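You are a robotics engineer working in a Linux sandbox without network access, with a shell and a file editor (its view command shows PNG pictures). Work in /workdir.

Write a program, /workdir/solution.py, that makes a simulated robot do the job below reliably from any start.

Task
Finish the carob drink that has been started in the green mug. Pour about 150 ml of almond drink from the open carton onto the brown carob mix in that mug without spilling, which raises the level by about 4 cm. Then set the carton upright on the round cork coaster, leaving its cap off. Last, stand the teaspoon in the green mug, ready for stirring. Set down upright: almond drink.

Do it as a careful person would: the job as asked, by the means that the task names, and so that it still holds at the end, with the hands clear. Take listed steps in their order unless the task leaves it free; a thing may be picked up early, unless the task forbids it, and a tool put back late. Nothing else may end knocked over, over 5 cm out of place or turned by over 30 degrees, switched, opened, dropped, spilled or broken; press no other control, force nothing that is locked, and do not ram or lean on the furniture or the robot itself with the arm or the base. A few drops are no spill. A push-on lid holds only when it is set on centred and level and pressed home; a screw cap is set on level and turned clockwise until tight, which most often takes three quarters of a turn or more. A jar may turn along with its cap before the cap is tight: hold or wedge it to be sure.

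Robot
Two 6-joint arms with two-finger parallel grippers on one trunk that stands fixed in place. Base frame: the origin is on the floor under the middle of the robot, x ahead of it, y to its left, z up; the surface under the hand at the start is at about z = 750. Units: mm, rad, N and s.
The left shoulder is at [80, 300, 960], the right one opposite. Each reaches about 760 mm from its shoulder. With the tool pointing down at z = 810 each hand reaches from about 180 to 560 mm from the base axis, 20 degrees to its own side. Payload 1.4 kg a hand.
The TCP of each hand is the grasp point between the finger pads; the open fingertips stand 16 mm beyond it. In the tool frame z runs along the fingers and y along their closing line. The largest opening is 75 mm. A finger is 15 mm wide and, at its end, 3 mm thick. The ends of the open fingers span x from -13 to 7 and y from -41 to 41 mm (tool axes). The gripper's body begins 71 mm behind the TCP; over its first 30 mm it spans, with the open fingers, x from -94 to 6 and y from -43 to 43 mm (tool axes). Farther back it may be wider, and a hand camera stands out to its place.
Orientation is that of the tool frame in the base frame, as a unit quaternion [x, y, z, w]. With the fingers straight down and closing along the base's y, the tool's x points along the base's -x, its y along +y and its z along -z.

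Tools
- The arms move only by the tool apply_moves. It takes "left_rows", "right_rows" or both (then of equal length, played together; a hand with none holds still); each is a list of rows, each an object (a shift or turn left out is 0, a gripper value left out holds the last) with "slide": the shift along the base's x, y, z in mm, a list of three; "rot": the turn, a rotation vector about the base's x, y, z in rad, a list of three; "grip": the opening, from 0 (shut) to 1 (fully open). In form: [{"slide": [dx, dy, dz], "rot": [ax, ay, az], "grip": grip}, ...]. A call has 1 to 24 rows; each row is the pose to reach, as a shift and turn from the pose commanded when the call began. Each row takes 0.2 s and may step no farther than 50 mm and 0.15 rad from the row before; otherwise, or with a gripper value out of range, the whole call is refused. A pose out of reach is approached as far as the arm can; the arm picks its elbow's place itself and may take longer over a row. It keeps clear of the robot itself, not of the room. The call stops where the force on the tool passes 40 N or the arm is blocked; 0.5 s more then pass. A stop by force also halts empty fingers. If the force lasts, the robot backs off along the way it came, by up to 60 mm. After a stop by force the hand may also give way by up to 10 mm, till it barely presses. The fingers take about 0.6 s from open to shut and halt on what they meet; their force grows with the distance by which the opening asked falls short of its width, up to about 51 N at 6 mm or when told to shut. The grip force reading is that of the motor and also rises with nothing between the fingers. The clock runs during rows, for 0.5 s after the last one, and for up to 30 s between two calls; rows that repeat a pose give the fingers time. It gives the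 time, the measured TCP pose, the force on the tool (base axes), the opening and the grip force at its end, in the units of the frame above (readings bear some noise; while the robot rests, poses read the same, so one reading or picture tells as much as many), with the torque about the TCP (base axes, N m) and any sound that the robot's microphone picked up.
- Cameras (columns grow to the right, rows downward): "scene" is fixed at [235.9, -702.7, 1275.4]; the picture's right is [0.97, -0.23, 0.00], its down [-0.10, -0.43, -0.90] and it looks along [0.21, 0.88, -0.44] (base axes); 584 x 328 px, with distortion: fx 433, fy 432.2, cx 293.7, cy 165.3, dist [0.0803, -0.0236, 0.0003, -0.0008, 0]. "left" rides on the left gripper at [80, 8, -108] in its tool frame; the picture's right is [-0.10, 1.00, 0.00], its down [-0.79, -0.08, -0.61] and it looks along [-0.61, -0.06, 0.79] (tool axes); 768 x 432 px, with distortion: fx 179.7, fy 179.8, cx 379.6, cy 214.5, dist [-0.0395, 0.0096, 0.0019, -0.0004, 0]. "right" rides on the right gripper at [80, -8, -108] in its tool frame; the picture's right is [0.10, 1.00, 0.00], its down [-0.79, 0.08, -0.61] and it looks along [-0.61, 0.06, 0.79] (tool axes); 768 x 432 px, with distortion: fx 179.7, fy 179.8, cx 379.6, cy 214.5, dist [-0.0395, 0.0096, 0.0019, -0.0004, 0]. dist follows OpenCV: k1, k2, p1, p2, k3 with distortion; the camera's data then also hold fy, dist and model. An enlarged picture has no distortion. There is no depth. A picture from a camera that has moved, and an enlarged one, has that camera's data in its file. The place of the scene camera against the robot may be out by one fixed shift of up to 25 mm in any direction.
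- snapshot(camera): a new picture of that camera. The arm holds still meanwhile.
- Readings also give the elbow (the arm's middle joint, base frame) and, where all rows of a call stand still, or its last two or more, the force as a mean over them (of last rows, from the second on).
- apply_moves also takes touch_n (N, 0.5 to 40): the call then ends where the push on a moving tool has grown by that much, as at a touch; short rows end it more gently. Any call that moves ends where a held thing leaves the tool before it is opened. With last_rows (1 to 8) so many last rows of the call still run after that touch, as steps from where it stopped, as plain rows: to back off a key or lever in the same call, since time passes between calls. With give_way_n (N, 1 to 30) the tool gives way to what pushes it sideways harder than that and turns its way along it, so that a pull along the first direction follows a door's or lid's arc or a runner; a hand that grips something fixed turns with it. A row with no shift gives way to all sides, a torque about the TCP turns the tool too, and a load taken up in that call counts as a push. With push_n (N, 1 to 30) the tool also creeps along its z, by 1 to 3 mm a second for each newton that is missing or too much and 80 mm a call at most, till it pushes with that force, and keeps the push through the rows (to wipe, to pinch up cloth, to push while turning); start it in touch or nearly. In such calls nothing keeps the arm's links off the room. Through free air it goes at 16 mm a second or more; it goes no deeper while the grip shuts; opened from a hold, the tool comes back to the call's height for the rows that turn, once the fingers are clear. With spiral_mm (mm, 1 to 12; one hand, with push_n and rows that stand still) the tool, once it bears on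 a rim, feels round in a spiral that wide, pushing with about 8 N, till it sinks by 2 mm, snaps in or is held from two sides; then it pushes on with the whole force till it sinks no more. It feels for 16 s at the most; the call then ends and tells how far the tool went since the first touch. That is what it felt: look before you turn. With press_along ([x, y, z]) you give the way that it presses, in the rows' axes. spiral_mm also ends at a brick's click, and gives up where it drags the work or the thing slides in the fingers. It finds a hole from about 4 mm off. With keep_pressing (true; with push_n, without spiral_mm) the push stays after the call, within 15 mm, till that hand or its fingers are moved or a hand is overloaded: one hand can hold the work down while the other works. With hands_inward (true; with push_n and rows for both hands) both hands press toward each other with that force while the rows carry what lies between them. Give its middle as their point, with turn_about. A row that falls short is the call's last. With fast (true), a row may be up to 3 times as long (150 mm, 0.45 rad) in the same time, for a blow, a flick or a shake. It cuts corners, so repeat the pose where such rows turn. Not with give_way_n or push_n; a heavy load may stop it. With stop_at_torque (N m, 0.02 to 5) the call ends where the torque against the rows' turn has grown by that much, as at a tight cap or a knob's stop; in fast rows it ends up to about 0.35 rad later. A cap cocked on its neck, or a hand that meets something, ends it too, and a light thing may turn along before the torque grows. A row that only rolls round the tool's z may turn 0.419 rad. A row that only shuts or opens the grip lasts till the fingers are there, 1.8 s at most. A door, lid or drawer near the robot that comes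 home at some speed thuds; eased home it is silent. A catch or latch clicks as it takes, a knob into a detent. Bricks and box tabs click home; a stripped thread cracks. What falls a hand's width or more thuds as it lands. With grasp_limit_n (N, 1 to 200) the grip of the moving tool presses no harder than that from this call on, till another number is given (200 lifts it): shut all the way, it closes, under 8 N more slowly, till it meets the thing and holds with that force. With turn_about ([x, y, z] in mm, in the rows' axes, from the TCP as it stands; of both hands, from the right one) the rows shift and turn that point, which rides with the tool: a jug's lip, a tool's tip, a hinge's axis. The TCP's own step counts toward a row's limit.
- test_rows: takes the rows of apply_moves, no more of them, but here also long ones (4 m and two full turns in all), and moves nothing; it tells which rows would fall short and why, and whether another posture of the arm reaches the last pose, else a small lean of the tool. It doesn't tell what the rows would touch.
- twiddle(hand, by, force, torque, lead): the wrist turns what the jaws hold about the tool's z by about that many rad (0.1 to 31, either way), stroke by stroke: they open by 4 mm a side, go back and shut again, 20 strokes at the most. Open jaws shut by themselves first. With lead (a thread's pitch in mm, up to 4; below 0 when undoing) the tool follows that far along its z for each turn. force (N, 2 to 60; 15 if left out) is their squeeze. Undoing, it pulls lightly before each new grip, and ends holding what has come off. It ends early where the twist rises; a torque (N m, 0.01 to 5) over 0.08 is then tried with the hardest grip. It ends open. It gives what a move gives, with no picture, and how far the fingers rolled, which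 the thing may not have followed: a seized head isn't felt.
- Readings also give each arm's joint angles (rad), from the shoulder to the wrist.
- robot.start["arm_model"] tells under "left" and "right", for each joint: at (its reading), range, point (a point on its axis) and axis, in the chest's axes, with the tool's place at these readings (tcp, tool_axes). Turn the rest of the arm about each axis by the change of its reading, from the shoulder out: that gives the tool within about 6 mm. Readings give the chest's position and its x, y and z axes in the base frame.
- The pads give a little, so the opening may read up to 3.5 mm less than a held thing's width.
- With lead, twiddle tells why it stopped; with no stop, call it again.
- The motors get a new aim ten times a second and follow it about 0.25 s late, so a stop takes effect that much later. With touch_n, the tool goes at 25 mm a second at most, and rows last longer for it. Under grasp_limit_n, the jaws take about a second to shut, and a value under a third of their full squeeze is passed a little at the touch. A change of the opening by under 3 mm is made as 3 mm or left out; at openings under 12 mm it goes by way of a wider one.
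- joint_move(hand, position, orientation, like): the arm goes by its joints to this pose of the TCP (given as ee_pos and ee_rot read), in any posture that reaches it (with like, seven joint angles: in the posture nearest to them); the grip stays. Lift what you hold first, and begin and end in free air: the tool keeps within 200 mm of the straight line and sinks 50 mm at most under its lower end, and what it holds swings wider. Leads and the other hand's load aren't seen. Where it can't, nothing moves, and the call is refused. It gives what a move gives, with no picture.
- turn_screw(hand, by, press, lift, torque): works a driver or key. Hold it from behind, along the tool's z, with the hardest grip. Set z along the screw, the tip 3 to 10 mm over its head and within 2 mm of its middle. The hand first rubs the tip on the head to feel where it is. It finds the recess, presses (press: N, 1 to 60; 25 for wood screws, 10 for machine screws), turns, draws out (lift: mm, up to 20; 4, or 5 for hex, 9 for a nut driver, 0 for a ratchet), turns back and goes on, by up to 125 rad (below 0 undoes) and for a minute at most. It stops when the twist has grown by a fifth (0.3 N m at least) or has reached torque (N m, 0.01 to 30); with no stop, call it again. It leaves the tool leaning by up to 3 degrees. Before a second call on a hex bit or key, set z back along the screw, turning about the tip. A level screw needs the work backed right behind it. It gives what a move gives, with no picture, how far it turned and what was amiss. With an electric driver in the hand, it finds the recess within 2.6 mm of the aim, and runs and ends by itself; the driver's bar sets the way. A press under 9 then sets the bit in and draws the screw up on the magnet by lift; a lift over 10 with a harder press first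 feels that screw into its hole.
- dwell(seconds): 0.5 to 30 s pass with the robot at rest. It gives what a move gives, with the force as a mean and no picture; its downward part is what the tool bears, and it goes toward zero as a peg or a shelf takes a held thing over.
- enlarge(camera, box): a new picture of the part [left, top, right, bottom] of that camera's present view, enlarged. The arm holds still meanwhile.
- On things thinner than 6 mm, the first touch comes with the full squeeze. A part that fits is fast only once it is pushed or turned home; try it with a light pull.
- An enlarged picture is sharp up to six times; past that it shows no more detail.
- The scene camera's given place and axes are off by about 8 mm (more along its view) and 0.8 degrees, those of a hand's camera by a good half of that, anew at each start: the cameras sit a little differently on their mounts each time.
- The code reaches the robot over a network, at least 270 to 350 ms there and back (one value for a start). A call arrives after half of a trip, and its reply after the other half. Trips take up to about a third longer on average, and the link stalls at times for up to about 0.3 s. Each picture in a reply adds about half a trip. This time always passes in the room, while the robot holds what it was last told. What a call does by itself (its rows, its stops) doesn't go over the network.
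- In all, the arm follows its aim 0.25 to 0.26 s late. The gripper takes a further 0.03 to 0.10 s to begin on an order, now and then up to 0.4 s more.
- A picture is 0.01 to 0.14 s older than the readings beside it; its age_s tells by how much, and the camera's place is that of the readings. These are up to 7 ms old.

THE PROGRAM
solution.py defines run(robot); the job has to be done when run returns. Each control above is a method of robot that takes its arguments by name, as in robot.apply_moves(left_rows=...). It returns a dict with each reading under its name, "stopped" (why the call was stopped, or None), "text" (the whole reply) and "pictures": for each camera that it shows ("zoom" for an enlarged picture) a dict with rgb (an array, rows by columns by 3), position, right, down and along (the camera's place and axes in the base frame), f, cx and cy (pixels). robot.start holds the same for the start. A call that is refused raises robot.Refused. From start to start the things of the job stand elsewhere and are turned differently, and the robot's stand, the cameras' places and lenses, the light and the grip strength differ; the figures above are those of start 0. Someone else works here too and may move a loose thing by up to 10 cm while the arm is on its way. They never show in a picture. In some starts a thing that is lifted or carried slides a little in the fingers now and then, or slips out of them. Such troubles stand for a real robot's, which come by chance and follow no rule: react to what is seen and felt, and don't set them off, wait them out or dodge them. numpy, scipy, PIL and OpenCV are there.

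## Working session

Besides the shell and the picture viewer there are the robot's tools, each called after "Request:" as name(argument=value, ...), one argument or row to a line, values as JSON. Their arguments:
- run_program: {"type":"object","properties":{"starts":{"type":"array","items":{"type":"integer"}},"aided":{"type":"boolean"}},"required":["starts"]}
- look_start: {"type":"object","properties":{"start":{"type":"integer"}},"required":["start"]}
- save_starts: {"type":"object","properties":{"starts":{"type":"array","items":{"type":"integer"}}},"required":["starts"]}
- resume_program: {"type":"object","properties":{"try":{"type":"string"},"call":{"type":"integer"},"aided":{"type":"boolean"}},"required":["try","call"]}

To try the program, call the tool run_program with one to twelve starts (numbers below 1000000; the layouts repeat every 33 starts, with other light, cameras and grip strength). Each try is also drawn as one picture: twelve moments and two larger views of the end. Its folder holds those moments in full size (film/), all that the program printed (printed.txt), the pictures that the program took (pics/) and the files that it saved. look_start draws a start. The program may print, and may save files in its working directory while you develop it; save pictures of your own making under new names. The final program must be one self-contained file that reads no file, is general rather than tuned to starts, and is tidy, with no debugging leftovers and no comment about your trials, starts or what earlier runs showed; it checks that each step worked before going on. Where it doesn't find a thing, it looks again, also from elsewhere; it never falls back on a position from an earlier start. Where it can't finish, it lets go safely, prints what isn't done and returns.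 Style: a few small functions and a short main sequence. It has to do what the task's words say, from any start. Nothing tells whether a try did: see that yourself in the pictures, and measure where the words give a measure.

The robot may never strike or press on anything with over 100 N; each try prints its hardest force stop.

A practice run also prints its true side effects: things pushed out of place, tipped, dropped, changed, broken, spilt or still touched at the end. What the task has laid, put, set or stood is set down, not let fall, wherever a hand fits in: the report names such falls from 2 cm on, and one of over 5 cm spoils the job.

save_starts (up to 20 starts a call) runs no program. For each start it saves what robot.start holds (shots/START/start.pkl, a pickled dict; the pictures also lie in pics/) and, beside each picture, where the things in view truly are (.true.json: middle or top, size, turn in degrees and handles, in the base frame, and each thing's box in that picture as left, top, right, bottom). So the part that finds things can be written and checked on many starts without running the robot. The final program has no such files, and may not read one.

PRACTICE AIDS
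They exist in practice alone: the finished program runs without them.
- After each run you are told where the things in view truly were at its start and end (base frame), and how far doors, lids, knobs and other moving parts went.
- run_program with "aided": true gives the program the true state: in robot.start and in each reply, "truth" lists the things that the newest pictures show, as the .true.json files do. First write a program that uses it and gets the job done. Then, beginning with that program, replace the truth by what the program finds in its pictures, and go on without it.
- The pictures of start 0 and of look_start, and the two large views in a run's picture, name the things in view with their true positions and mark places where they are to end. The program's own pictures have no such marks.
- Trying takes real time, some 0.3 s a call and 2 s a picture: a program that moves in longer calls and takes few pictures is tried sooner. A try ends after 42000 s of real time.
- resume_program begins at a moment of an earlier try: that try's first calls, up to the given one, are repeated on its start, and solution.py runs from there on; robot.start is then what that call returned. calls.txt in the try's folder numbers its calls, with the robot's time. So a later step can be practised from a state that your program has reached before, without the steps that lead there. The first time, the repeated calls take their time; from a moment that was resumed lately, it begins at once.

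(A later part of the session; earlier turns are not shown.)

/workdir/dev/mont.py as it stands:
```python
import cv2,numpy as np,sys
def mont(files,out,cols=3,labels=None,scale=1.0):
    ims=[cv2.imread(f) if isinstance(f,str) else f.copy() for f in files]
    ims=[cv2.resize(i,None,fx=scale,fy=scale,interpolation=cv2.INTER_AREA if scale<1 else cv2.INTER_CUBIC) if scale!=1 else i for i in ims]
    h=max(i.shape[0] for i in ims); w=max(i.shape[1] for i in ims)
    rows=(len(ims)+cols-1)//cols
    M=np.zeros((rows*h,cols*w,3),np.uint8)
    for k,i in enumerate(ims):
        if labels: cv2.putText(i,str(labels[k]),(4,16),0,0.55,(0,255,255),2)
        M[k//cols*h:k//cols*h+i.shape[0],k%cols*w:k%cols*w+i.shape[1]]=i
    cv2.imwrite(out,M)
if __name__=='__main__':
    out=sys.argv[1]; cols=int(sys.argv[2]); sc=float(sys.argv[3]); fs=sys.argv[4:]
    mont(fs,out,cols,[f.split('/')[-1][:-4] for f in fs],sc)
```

View /workdir/dev/m.png

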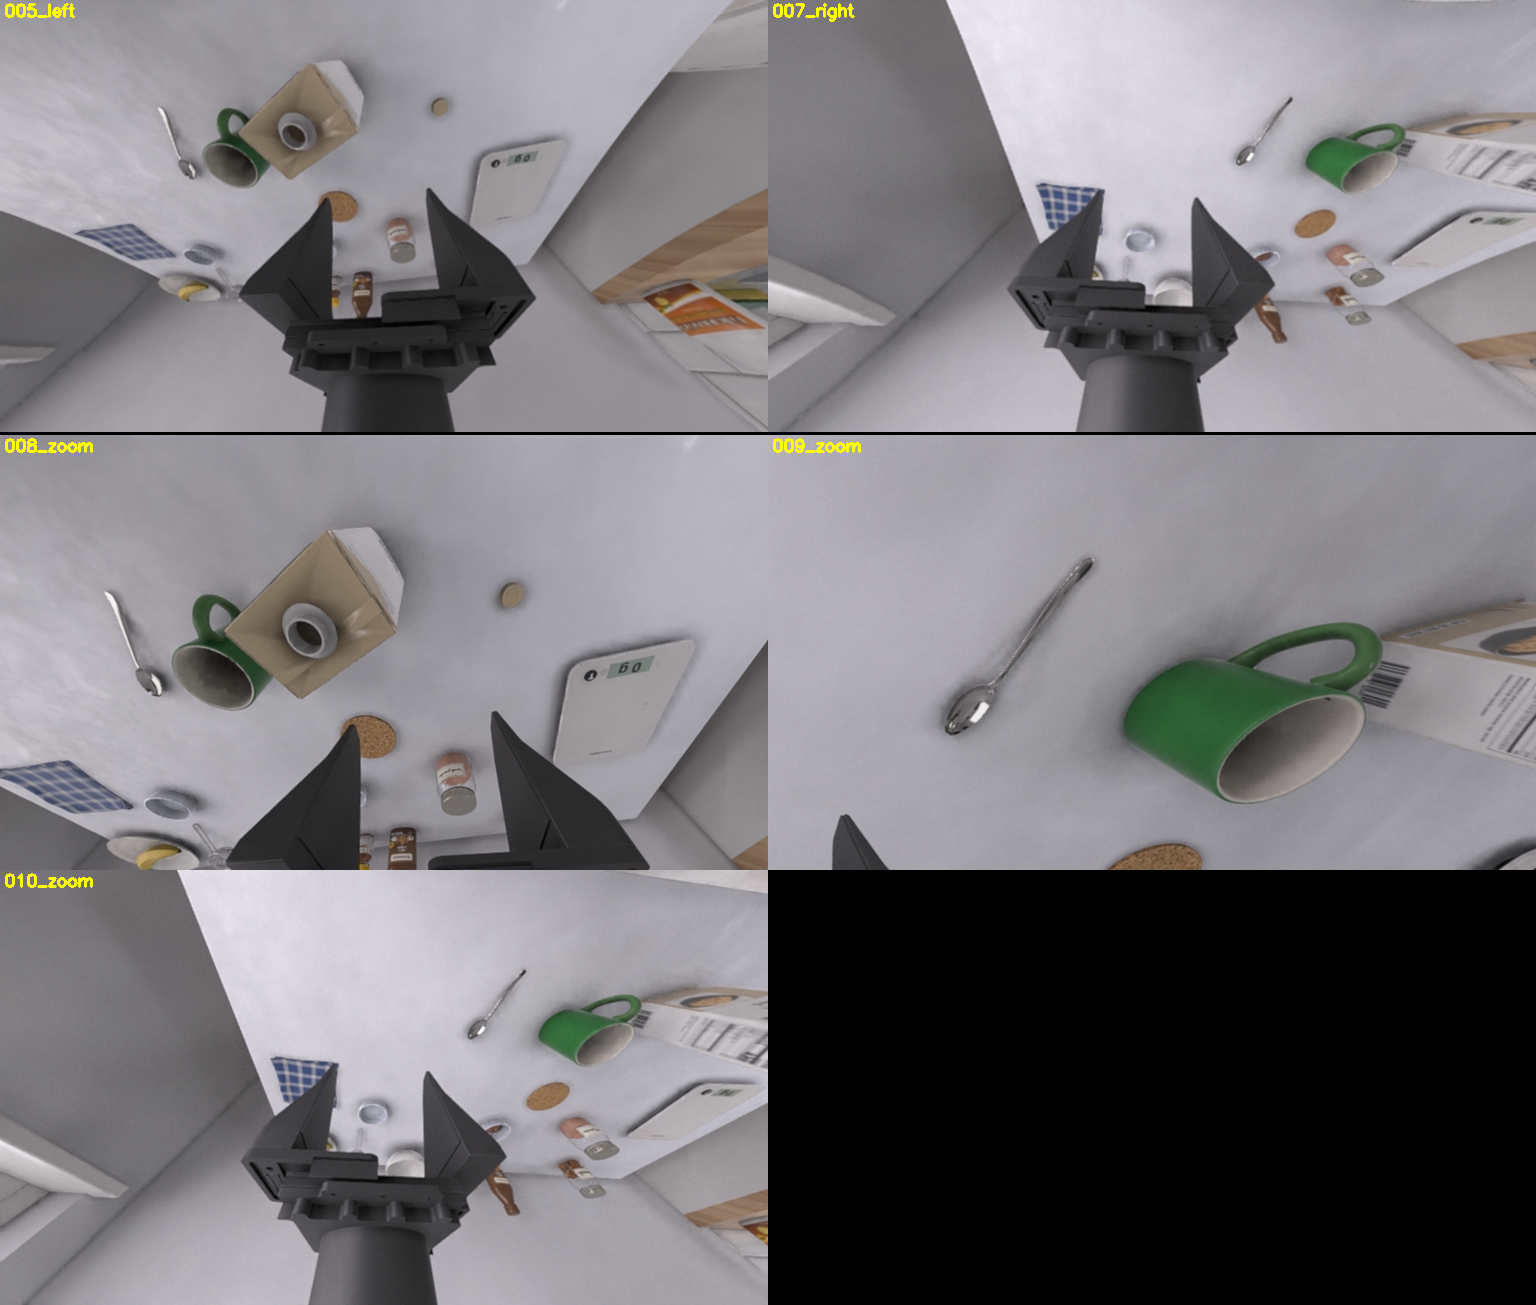

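```bash
cd /workdir; cat > dev/kin.py <<'E'
import numpy as np, pickle, time
from scipy.spatial.transform import Rotation as Rot
SIDE={'left':1,'right':-1}
def rot(axis,a): return Rot.from_rotvec(np.eye(3)['xyz'.index(axis)]*a).as_matrix()
def pose(p,R=np.eye(3)):
    T=np.eye(4); T[:3,:3]=R; T[:3,3]=p; return T
def tool(heading,pitch,roll=0):
    return rot('z',heading)@rot('y',np.pi/2+pitch)@rot('z',roll)
L1,L2,EL,L3,TOOL=264.0,252.2,0.2402,74.0,np.array([44.0,0,166.3])
LO=np.array([-2.5,-1.536,0.035,-1.536,-1.536,-2.059]); HI=np.array([2.5,2.059,3.054,1.536,1.536,2.059])
def myq(hand,j):
    s=-SIDE[hand]
    return np.array([s*j[0],j[1],j[3],j[4],s*(j[5]-np.pi/2),s*j[6]])
def fk(hand,q,full=False):
    Rb=rot('z',q[0]); sh=np.array([60,300*SIDE[hand],960])+Rb@[20,0,0]
    el=sh+Rb@rot('y',q[1])@[0,0,L1]; wr=el+Rb@rot('y',q[1]+q[2]-EL)@[0,0,L2]
    R4=Rb@rot('y',q[1]+q[2]+q[3]); W=wr+R4@[0,0,L3]
    R=R4@rot('x',q[4])@rot('z',q[5])
    T=pose(W+R@TOOL,R)
    return (T,[sh,el,wr,W]) if full else T
def ik(hand,T):
    R=T[:3,:3]; W=T[:3,3]-R@TOOL-[60,300*SIDE[hand],960]
    yaw=np.arctan2(W[1],W[0]); c,s=np.cos(yaw),np.sin(yaw)
    M=np.array([[c,s,0],[-s,c,0],[0,0,1]])@R
    p=np.arctan2(M[0,2],M[2,2])%(2*np.pi); a=-np.arcsin(np.clip(M[1,2],-1,1)); b=np.arctan2(M[1,0],M[1,1])
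    u=np.hypot(W[0],W[1])-20-L3*np.sin(p); v=W[2]-L3*np.cos(p)
    ce=(u*u+v*v-L1**2-L2**2)/(2*L1*L2)
    if abs(ce)>1: return None
    e=np.arccos(ce); q2=np.arctan2(u,v)-np.arctan2(L2*np.sin(e),L1+L2*ce)
    return np.array([yaw,q2,e+EL,p-q2-e-EL,a,b])
def margin(q): return -1 if q is None else min((q-LO).min(),(HI-q).min(),q[2]-EL)
def read_pose(r,hand): return pose(r[hand+'_ee_pos'],Rot.from_quat(r[hand+'_ee_rot']).as_matrix())
class Bot:
    def __init__(s,robot):
        s.robot=robot; s.r=dict(robot.start); s.log=[]; s.truth=robot.start.get('truth')
    def upd(s,r):
        s.r.update({k:v for k,v in r.items() if k!='pictures'})
        for k,v in r.items():
            if 'reach' in k or 'short' in k: print('!!',k,v)
        if r['stopped']: print('!! stopped',r['stopped'])
        if r.get('truth'): s.truth=r['truth']
        return r
    def T(s,h): return read_pose(s.r,h)
    def q(s,h): return myq(h,s.r[h+'_joint angles'])
    def rows(s,h,path,grip=None,step=40,ang=0.12):
        T0=s.T(h); rows=[]; A=T0
        for B in path:
            rv=Rot.from_matrix(B[:3,:3]@A[:3,:3].T).as_rotvec(); d=B[:3,3]-A[:3,3]
            n=int(max(np.linalg.norm(d)/step,np.linalg.norm(rv)/ang))+1
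            for i in range(1,n+1): rows.append(pose(A[:3,3]+d*i/n,Rot.from_rotvec(rv*i/n).as_matrix()@A[:3,:3]))
            A=B
        return rows
    def move(s,h,path,grip=None,step=40,ang=0.12,**kw):
        if isinstance(path,np.ndarray): path=[path]
        P=s.rows(h,path,grip,step,ang); T0=s.T(h)
        for k in range(0,len(P),24):
            rows=[{'slide':(T[:3,3]-T0[:3,3]).tolist(),'rot':Rot.from_matrix(T[:3,:3]@T0[:3,:3].T).as_rotvec().tolist()} for T in P[k:k+24]]
            if grip is not None:
                for x in rows: x['grip']=grip
            r=s.upd(s.robot.apply_moves(**{h+'_rows':rows},**kw)); T0=P[k:k+24][-1]
            if r['stopped']: break
        return r
    def jmove(s,h,q,**kw):
        q0=s.q(h); n=int(np.abs(q-q0).max()/0.08)+1
        return s.move(h,[fk(h,q0+(q-q0)*i/n) for i in range(1,n+1)],**kw)
    def grip(s,h,g,**kw): return s.upd(s.robot.apply_moves(**{h+'_rows':[{'grip':g}]},**kw))
    def snap(s,c,tag='',box=None):
        r=s.upd(s.robot.snapshot(camera=c) if box is None else s.robot.enlarge(camera=c,box=[int(b) for b in box]))
        p=list(r['pictures'].values())[0]
        s.log.append(dict(cam=c,tag=tag,pic=p,r={k:v for k,v in s.r.items() if k not in('pictures','text')},truth=r.get('truth')))
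        return p
    def save(s): pickle.dump(s.log,open('log.pkl','wb'))
    def thing(s,n): return [t for t in s.truth if t['name']==n][0]
CAMT={h:pose([80,8*SIDE[h],-108],np.array([[-0.0994*SIDE[h],0.995,0],[-0.7855,-0.0785*SIDE[h],-0.6139],[-0.6108,-0.061*SIDE[h],0.7894]]).T) for h in SIDE}
def proj(p,X):
    X=np.atleast_2d(X)-p['position']; z=X@p['along']; x=X@p['right']/z; y=X@p['down']/z
    if 'dist' in p:
        k1,k2,p1,p2,k3=p['dist']; r2=x*x+y*y; k=1+k1*r2+k2*r2*r2
        x,y=x*k+2*p1*x*y+p2*(r2+2*x*x),y*k+p1*(r2+2*y*y)+2*p2*x*y
    return np.c_[p['f']*x+p['cx'],p.get('fy',p['f'])*y+p['cy']]
def look_pose(h,cam,target,down_in_pic=-0.4,roll=0,heading=None):
    d=np.array(target,float)-cam
    hd=np.arctan2(d[1],d[0]) if heading is None else heading
    pitch=np.arctan2(-d[2],d[0]*np.cos(hd)+d[1]*np.sin(hd))+0.66+down_in_pic
    R=tool(hd,pitch,roll)
    return pose(cam-R@CAMT[h][:3,3],R)
E
cat > dev/t.py <<'E'
import sys; sys.path.insert(0,'dev')
from kin import *
for s in [0,6,7,31]:
    d=pickle.load(open(f'shots/{s}/start.pkl','rb'))
    for h in SIDE:
        q=myq(h,d[h+'_joint angles']); T=fk(h,q); Tr=read_pose(d,h)
        p=d['pictures'][h]; C=np.linalg.inv(Tr)@pose(p['position'],np.c_[p['right'],p['down'],p['along']])
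        print(s,h,np.round(T[:3,3]-Tr[:3,3],1),np.round(Rot.from_matrix(T[:3,:3]@Tr[:3,:3].T).as_rotvec(),4),np.round(ik(h,Tr)-q,3),np.round(C[:3,3],1),np.round(C[:3,:3].T.ravel(),4), p['f'],p['cx'],p['cy'],p['dist'])
E
python3 dev/t.py
```

```text
0 left [-0.2  0.1 -0.2] [ 0.0002  0.0014 -0.001 ] [ 0.    -0.001  0.    -0.001  0.    -0.001] [  78.8    8.1 -108.2] [-9.740e-02  9.952e-01  5.000e-04 -7.856e-01 -7.660e-02 -6.139e-01
 -6.111e-01 -6.010e-02  7.894e-01] 179.7 379.6 214.5 [-0.0395  0.0096  0.0019 -0.0004  0.    ]
0 right [ 0.1 -0.4  0.2] [ 0.0008 -0.0006 -0.002 ] [ 0.002  0.     0.    -0.     0.001 -0.   ] [  78.9   -8.1 -107.4] [ 0.0974  0.9952 -0.001  -0.7852  0.0762 -0.6146 -0.6116  0.0607  0.7889] 179.7 379.6 214.5 [-0.0395  0.0096  0.0019 -0.0004  0.    ]
6 left [ 0.2 -0.3 -0.2] [-0.0002 -0.0001 -0.001 ] [ 0.001  0.    -0.001  0.001 -0.     0.   ] [  79.1    8.4 -107.8] [-0.0986  0.9951 -0.0013 -0.7869 -0.0788 -0.612  -0.6092 -0.0594  0.7908] 179.7 379.6 214.5 [-0.0395  0.0096  0.0019 -0.0004  0.    ]
6 right [-0.2  0.5  0.1] [-0.0012  0.0004  0.    ] [-0.002  0.001 -0.    -0.001 -0.001 -0.002] [  79.2   -7.2 -107.7] [ 9.680e-02  9.953e-01  1.000e-04 -7.870e-01  7.660e-02 -6.123e-01
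 -6.094e-01  5.910e-02  7.906e-01] 179.7 379.6 214.5 [-0.0395  0.0096  0.0019 -0.0004  0.    ]
7 left [ 0.   0.1 -0.3] [-0.0011 -0.0001  0.    ] [-0.    -0.001  0.001 -0.    -0.001 -0.   ] [  80.6    8.2 -107.8] [-0.0976  0.9952 -0.     -0.7866 -0.0771 -0.6128 -0.6099 -0.0597  0.7903] 179.7 379.6 214.5 [-0.0395  0.0096  0.0019 -0.0004  0.    ]
7 right [-0.2  0.1 -0.1] [-0.0012 -0.0006  0.    ] [-0.001  0.001 -0.002  0.002 -0.001 -0.001] [  80.5   -7.2 -107.4] [ 9.690e-02  9.953e-01 -2.000e-04 -7.856e-01  7.640e-02 -6.140e-01
 -6.111e-01  5.970e-02  7.893e-01] 179.7 379.6 214.5 [-0.0395  0.0096  0.0019 -0.0004  0.    ]
31 left [ 0.2 -0.   0.6] [ 0.0019 -0.0014 -0.    ] [ 0.001  0.002 -0.001  0.001 -0.     0.001] [  80.8    7.3 -108.1] [-9.650e-02  9.954e-01 -8.000e-04 -7.868e-01 -7.670e-02 -6.126e-01
 -6.097e-01 -5.860e-02  7.905e-01] 179.7 379.6 214.5 [-0.0395  0.0096  0.0019 -0.0004  0.    ]
31 right [-0.1  0.4 -0.2] [ 0.0008 -0.0006  0.    ] [-0.001  0.001 -0.002  0.002  0.001 -0.001] [  80.5   -7.9 -107.4] [ 9.740e-02  9.952e-01 -5.000e-04 -7.868e-01  7.670e-02 -6.125e-01
 -6.096e-01  6.010e-02  7.904e-01] 179.7 379.6 214.5 [-0.0395  0.0096  0.0019 -0.0004  0.    ]
```

```bash
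cd /workdir; sed -i 's/^CAMT=.*/CAMT={h:pose([80,7.8*SIDE[h],-107.8],Rot.from_matrix(np.array([[-0.0973*SIDE[h],0.9953,0],[-0.7863,-0.0769*SIDE[h],-0.6131],[-0.6102,-0.0597*SIDE[h],0.7900]]).T).as_matrix()) for h in SIDE}/' dev/kin.py
cat > dev/e1.py <<'E'
def zoom(b,cam,X,size,tag):
    p=b.last[cam]; u=proj(p,X)[0]; z=(np.array(X)-p['position'])@p['along']; h=size/2*p['f']/z; w=h*16/9
    H,W=p['rgb'].shape[:2]
    box=[max(0,u[0]-w),max(0,u[1]-h),min(W,u[0]+w),min(H,u[1]+h)]
    try: return b.snap(cam,tag,box)
    except Exception as e: print(e)
def run(robot):
    b=Bot(robot); b.last=dict(robot.start['pictures'])
    C=np.array(b.thing('almond drink carton')['centre']); M=np.array(b.thing('mug')['centre']); S=np.array(b.thing('teaspoon')['centre'])
    zoom(b,'scene',b.T('right')[:3,3]+[30,0,70],330,'hand')
    zoom(b,'scene',C+[0,0,0],260,'carton')
    zoom(b,'scene',C+[0,0,95],90,'carton')
    zoom(b,'scene',M,140,'mug')
    for h in SIDE:
        T=b.T(h); b.move(h,pose([T[0,3],T[1,3],1000],T[:3,:3]))
        b.move(h,pose([400,300*SIDE[h],1080],tool(0,1.1)))
    for h,cam,tg,size in [('left',C+[-10,0,220],C+[0,0,100],130),('left',C+[-120,0,200],C+[0,0,100],130),
                          ('right',M+[-20,-20,230],M,150),('right',M+[-70,-90,230],M,150),('right',S+[-20,0,220],S,180),('right',S+[-90,0,150],S,180)]:
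        for dp in (-0.4,-0.55,-0.7):
            T=look_pose(h,cam,tg,dp,heading=0 if h=='left' else 0.5)
            if margin(ik(h,T))>0.03: break
        else: print('no',h,cam); continue
        b.move(h,T); b.last[h]=b.snap(h,'close'); zoom(b,h,tg,size,'closez')
        if h=='left' and cam[0]<C[0]-50: b.move(h,pose([300,400,1080],tool(0.3,1.1)))
    b.move('right',pose([400,-300,1080],tool(0,1.1)))
    b.move('right',pose([400,-200,1080],tool(1.2,0.6)))
    b.move('left',pose([500,150,1100],tool(0,0.2)))
    b.last['right']=b.snap('right','hand'); zoom(b,'right',[430,150,1120],260,'hand')
    b.move('left',pose([500,150,1100],tool(0,0.2,1.57)))
    zoom(b,'right',[430,150,1120],260,'hand')
    b.move('left',pose([500,150,1100],tool(0,0.2,-1.57)))
    zoom(b,'right',[430,150,1120],260,'hand')
    b.grip('left',0)
    zoom(b,'right',[430,150,1120],260,'hand')
    b.snap('left','shut')
    b.save()
E
cat dev/kin.py dev/e1.py > solution.py
```

```text
(no output)
```

Request:
run_program(
  starts=[29],
  aided=true,
)

```text
start 29: the program ran to its end; ended at 40 s after 34 calls; force stops 0; side effects: none; picture: runs/004_start29/film.png
truly, at the start (base frame, mm): almond drink carton middle [346.0, 130.0, 851.0], turned 60.0 degrees; mug middle [425.0, -61.0, 797.0], turned -126.0 degrees; coaster middle [436.0, 228.0, 753.0], turned -45.0 degrees; teaspoon middle [495.0, -199.0, 757.0], turned 33.0 degrees; lid middle [462.0, 356.0, 849.0], turned -30.0 degrees; carob jar middle [462.0, 356.0, 801.0], turned -30.0 degrees; lid middle [269.0, 226.0, 755.0], turned -45.0 degrees; kitchen scale tare button middle [270.0, 398.0, 769.0], slid to -0.0 (shut 0.0, open 2.0); kitchen scale middle [286.0, 499.0, 759.0], turned -42.0 degrees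; small dish middle [655.0, 217.0, 763.0], turned -45.0 degrees; lid middle [504.0, 617.0, 859.0], turned -37.0 degrees; almonds jar middle [504.0, 617.0, 806.0], turned -37.0 degrees; syrup bottle flip lid middle [741.0, 416.0, 921.0], turned to -0.0 degrees (shut 0.0, open 150.0); syrup bottle middle [741.0, 416.0, 833.0], turned -51.0 degrees; painted mug middle [807.0, 173.0, 801.0], turned -45.0 degrees; lid middle [819.0, 345.0, 844.0], turned -35.0 degrees
truly, at the end (base frame, mm): almond drink carton middle [346.0, 130.0, 851.0], turned 60.0 degrees; mug middle [425.0, -61.0, 797.0], turned -126.0 degrees; coaster middle [436.0, 228.0, 753.0], turned -45.0 degrees; teaspoon middle [495.0, -199.0, 757.0], turned 33.0 degrees; lid middle [462.0, 356.0, 849.0], turned -30.0 degrees; carob jar middle [462.0, 356.0, 801.0], turned -30.0 degrees; small dish middle [655.0, 217.0, 763.0], turned -45.0 degrees; syrup bottle flip lid middle [741.0, 416.0, 921.0], turned to -0.0 degrees (shut 0.0, open 150.0); lid middle [269.0, 226.0, 755.0], turned -45.0 degrees; painted mug middle [807.0, 173.0, 801.0], turned -45.0 degrees; lid middle [819.0, 345.0, 844.0], turned -35.0 degrees; syrup bottle middle [741.0, 416.0, 833.0], turned -51.0 degrees
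truly, parts that move: kitchen scale tare button slides from 0 (shut) to 2 (open) mm: -0 at the start, -0 to -0 on the way, -0 at the end; syrup bottle flip lid turns from 0 (shut) to 150 (open) degrees: -0 at the start, -0 to -0 on the way, -0 at the end
no right [ 405.  -81. 1027.]
no right [ 475. -199.  977.]
!! left hand out of reach, approached as far as the arm can row 6 (row 6: joint 6 at its end (1 is at the shoulder); short by 2.0 mm and 0.087 rad)
!! left hand out of reach, approached as far as the arm can row 1 (row 1: joint 6 at its end (1 is at the shoulder); short by 1.0 mm and 0.105 rad)
```

```bash
cd /workdir; ls runs/004_start29/pics/*.png; python3 - <<'E'
import sys,glob; sys.path.insert(0,'dev')
from mont import mont
f=sorted(glob.glob('runs/004_start29/pics/*.png'))[3:]
mont(f[:6],'dev/m0.png',2,[x[-14:] for x in f[:6]]); mont(f[6:12],'dev/m1.png',2,[x[-14:] for x in f[6:12]]); mont(f[12:],'dev/m2.png',2,[x[-14:] for x in f[12:]])
E
```

```text
runs/004_start29/pics/000_left.png
runs/004_start29/pics/000_right.png
runs/004_start29/pics/000_scene.png
runs/004_start29/pics/001_zoom.png
runs/004_start29/pics/002_zoom.png
runs/004_start29/pics/003_zoom.png
runs/004_start29/pics/004_zoom.png
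runs/004_start29/pics/011_left.png
runs/004_start29/pics/012_zoom.png
runs/004_start29/pics/015_left.png
runs/004_start29/pics/016_zoom.png
runs/004_start29/pics/020_right.png
runs/004_start29/pics/021_zoom.png
runs/004_start29/pics/023_right.png
runs/004_start29/pics/024_zoom.png
runs/004_start29/pics/030_right.png
runs/004_start29/pics/031_zoom.png
runs/004_start29/pics/033_zoom.png
runs/004_start29/pics/037_zoom.png
runs/004_start29/pics/039_zoom.png
runs/004_start29/pics/040_left.png
```

View /workdir/dev/m0.png

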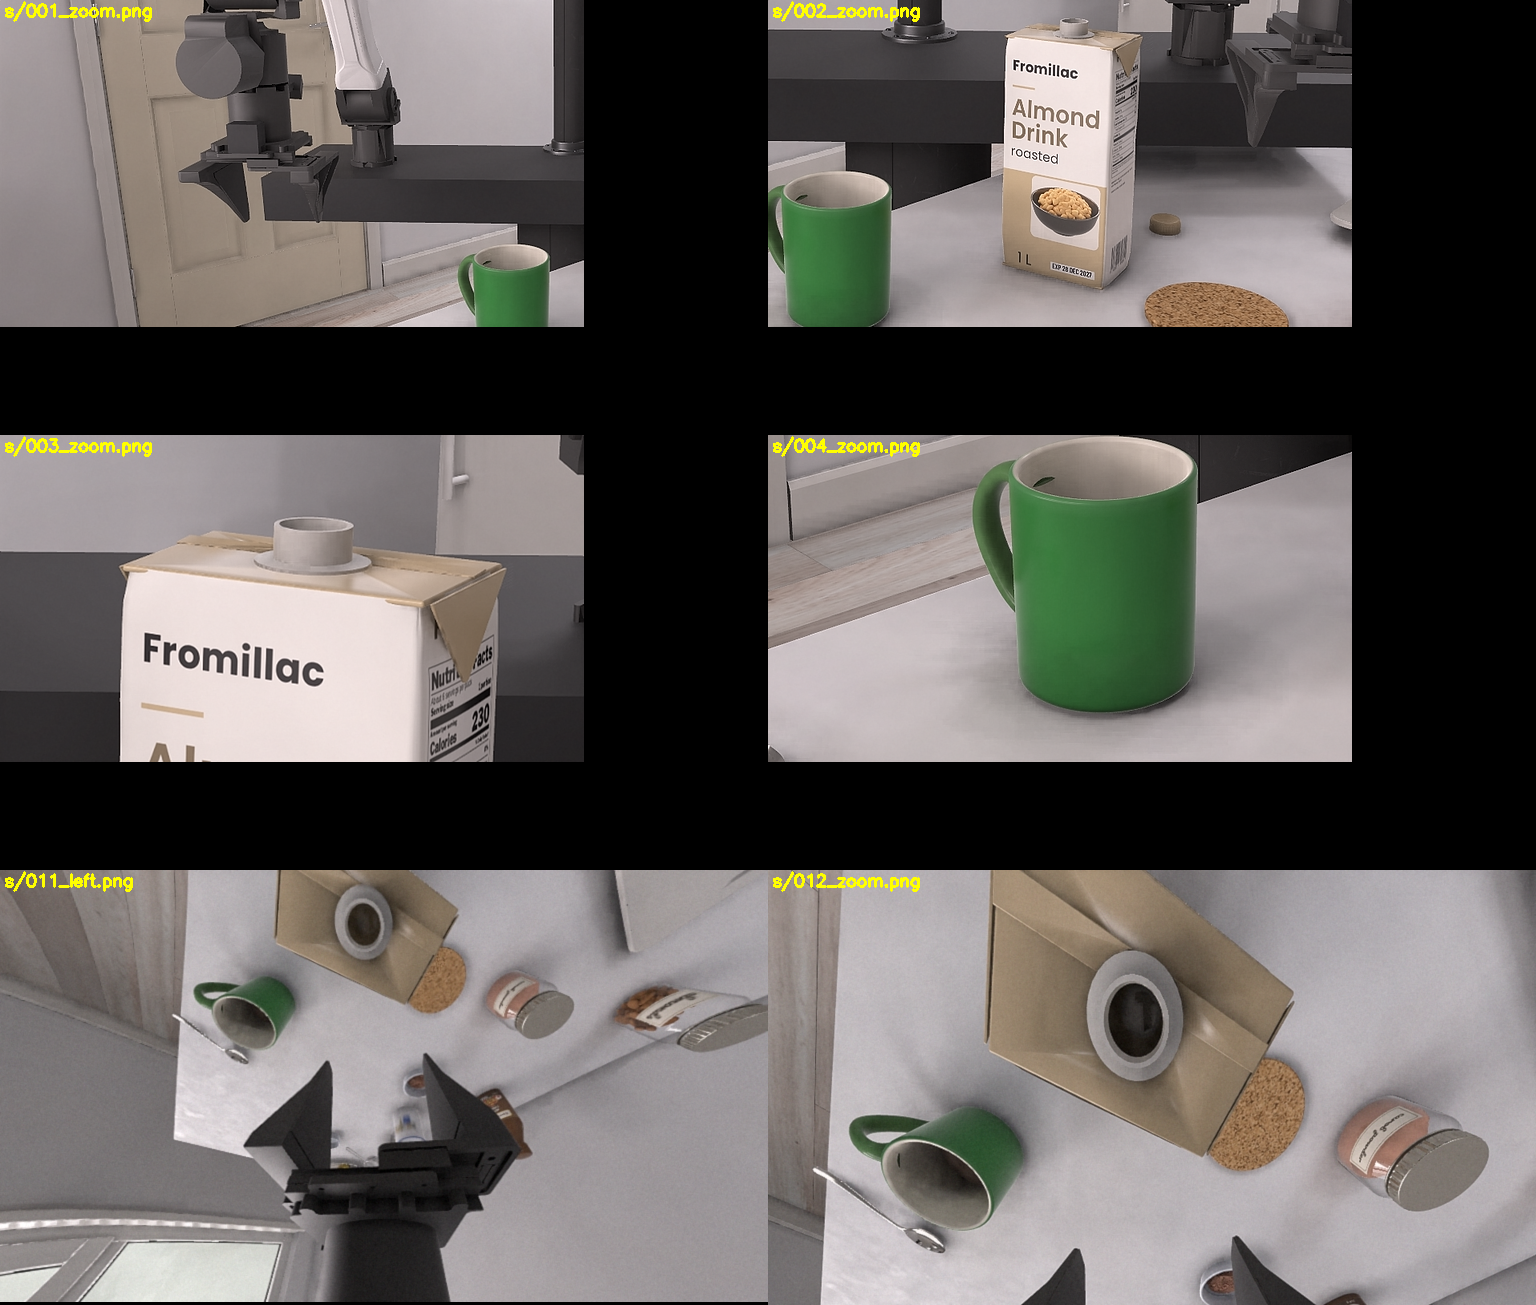

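View /workdir/dev/m1.png

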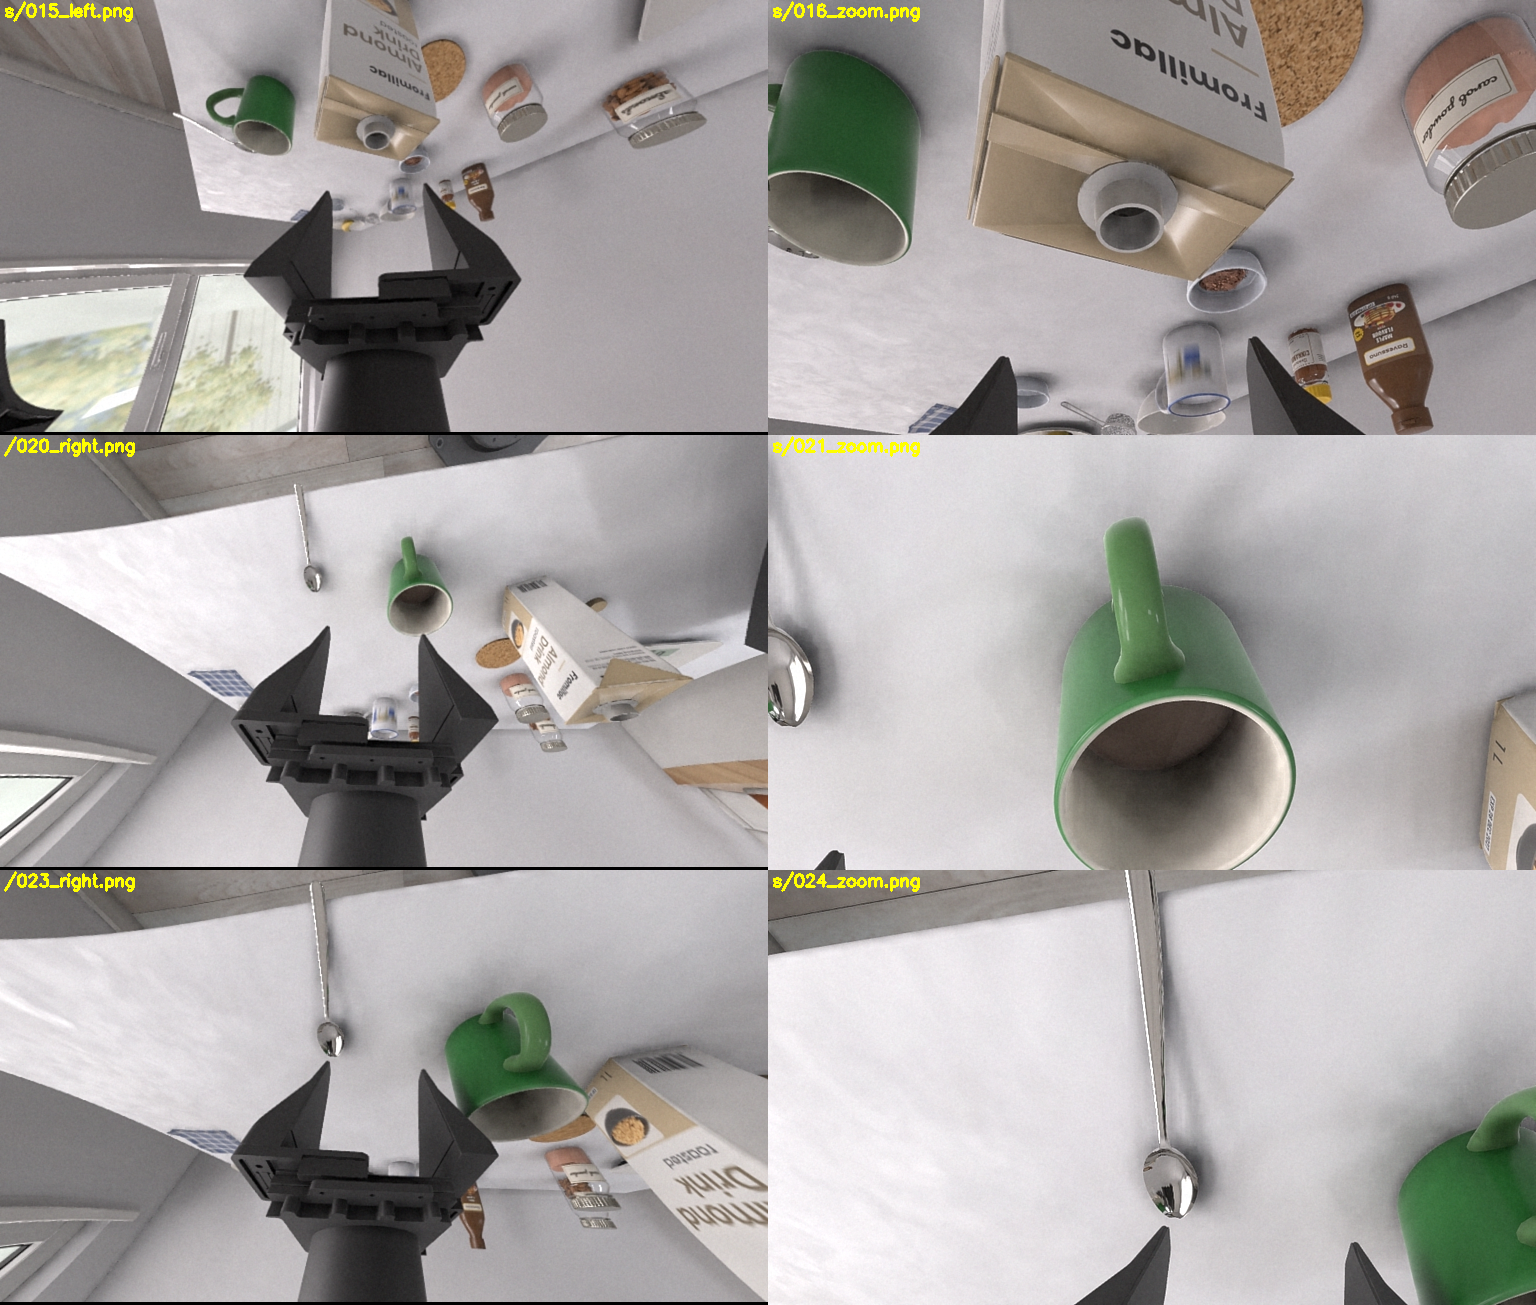

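View /workdir/dev/m2.png

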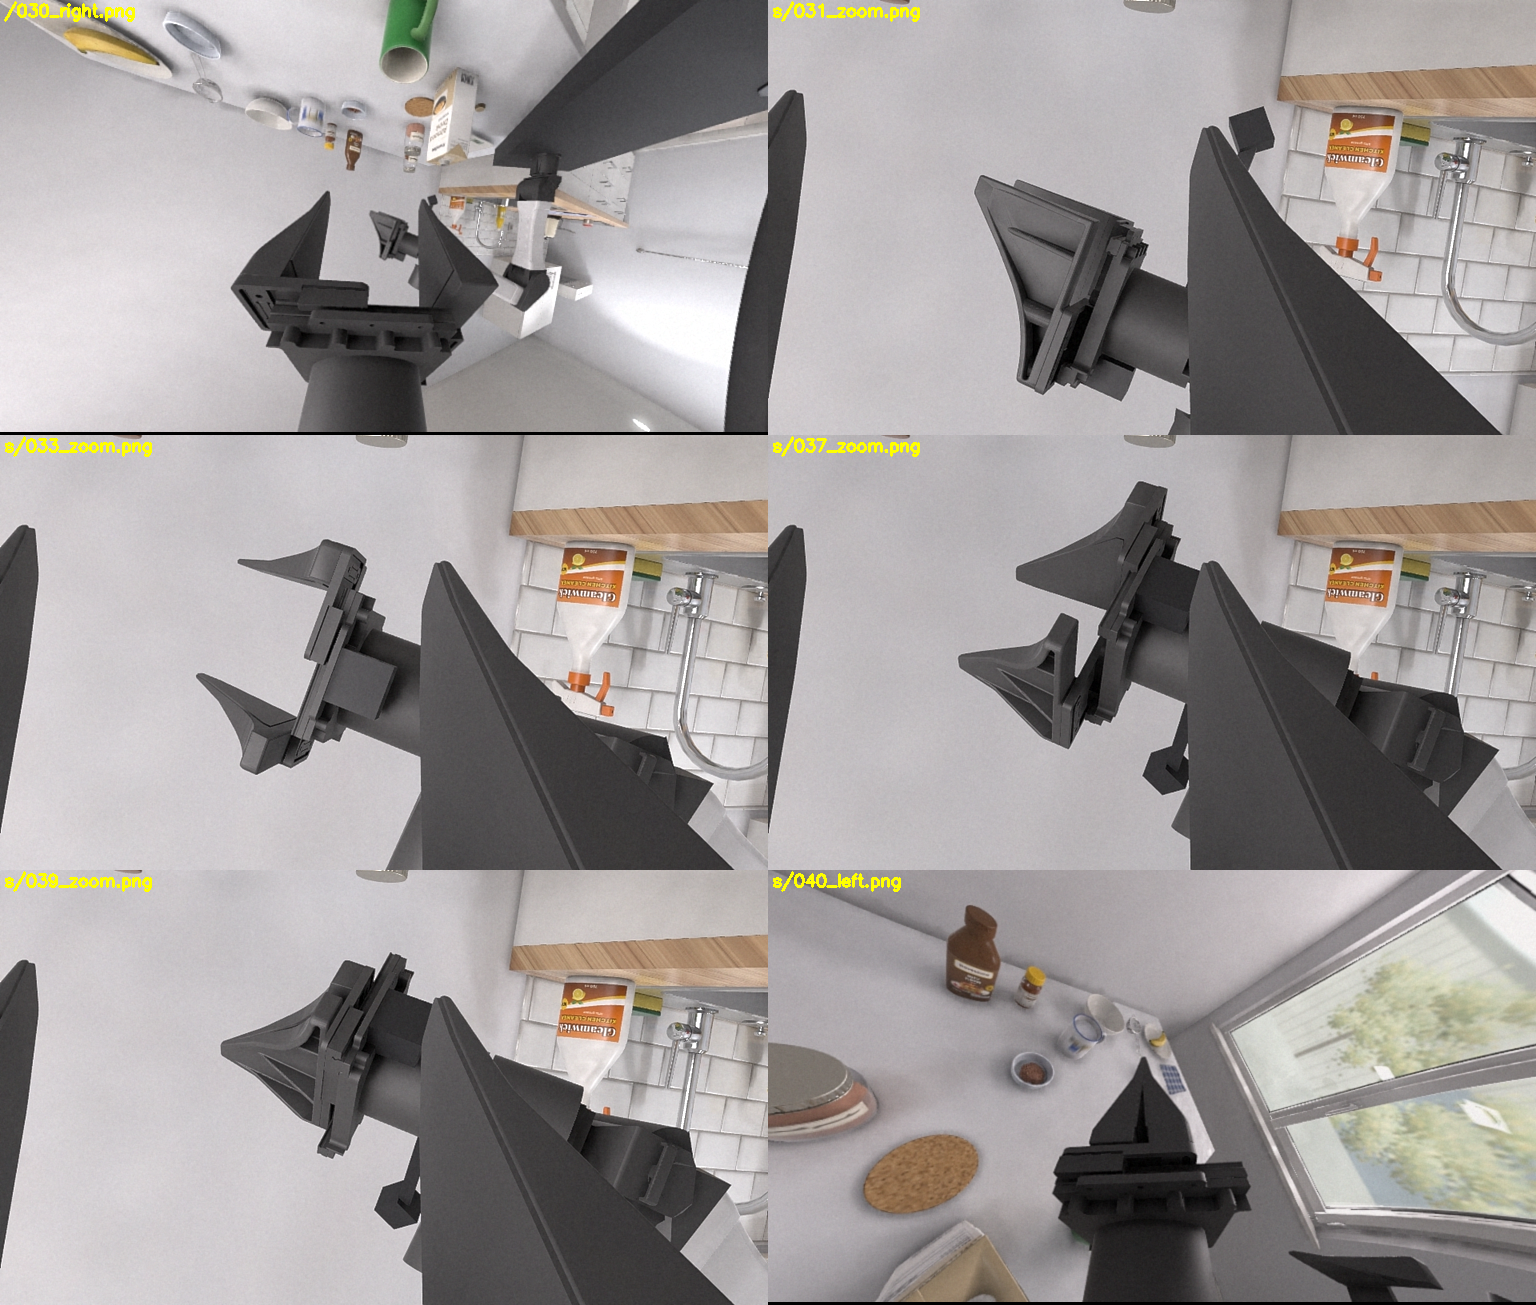

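```bash
cd /workdir; cat > dev/ov.py <<'E'
import sys; sys.path.insert(0,'dev')
from kin import *
import cv2
from mont import mont
def circle(c,r,n=48):
    a=np.linspace(0,2*np.pi,n); return np.array(c)+r*np.c_[np.cos(a),np.sin(a),0*a]
def things(truth):
    d={t['name']:t for t in truth}; out={}
    if 'mug' in d:
        t=d['mug']; a=np.radians(t['yaw']); out['mug']=np.array([t['centre'][0]-18.5*np.cos(a),t['centre'][1]-18.5*np.sin(a),845])
    if 'coaster' in d: out['coaster']=np.array(d['coaster']['centre'][:2]+[756.])
    if 'almond drink carton' in d:
        t=d['almond drink carton']; out['carton']=np.array(t['centre'][:2]+[np.radians(t['yaw'])])
    if 'teaspoon' in d:
        t=d['teaspoon']; out['spoon']=np.array(t['centre'][:2]+[np.radians(t['yaw'])])
    return out
def draw(p,truth,im=None):
    im=p['rgb'][...,::-1].copy() if im is None else im; o=things(truth); L=[]
    if 'mug' in o: L+=[circle(o['mug'],39),circle(o['mug']-[0,0,95],39)]
    if 'coaster' in o: L+=[circle(o['coaster'],50)]
    if 'carton' in o:
        x,y,a=o['carton']; R=rot('z',a)
        for z in (750,941): L.append(np.array([[45,30.5,z],[-45,30.5,z],[-45,-30.5,z],[45,-30.5,z],[45,30.5,z]])@R.T+[x,y,0])
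        L.append(circle([x,y,953],11))
    if 'spoon' in o:
        x,y,a=o['spoon']; L.append(np.array([[70,0,757],[-70,0,757]])@rot('z',a).T+[x,y,0])
    for X in L:
        if ((X-p['position'])@p['along']).min()<10: continue
        cv2.polylines(im,[np.clip(proj(p,X)*16,-1e6,1e6).astype(np.int32)],False,(0,0,255),1,cv2.LINE_AA,4)
    return im
if __name__=='__main__':
    log=pickle.load(open(sys.argv[1]+'/log.pkl','rb')); idx=eval(sys.argv[2])
    tr={}
    for e in log:
        for t in e['truth'] or []: tr[t['name']]=t
    mont([draw(log[i]['pic'],list(tr.values())) for i in idx],'dev/m.png',2,idx)
E
python3 dev/ov.py runs/004_start29 "[1,4,5,6,8,9,10,12]"
```

```text
(no output)
```

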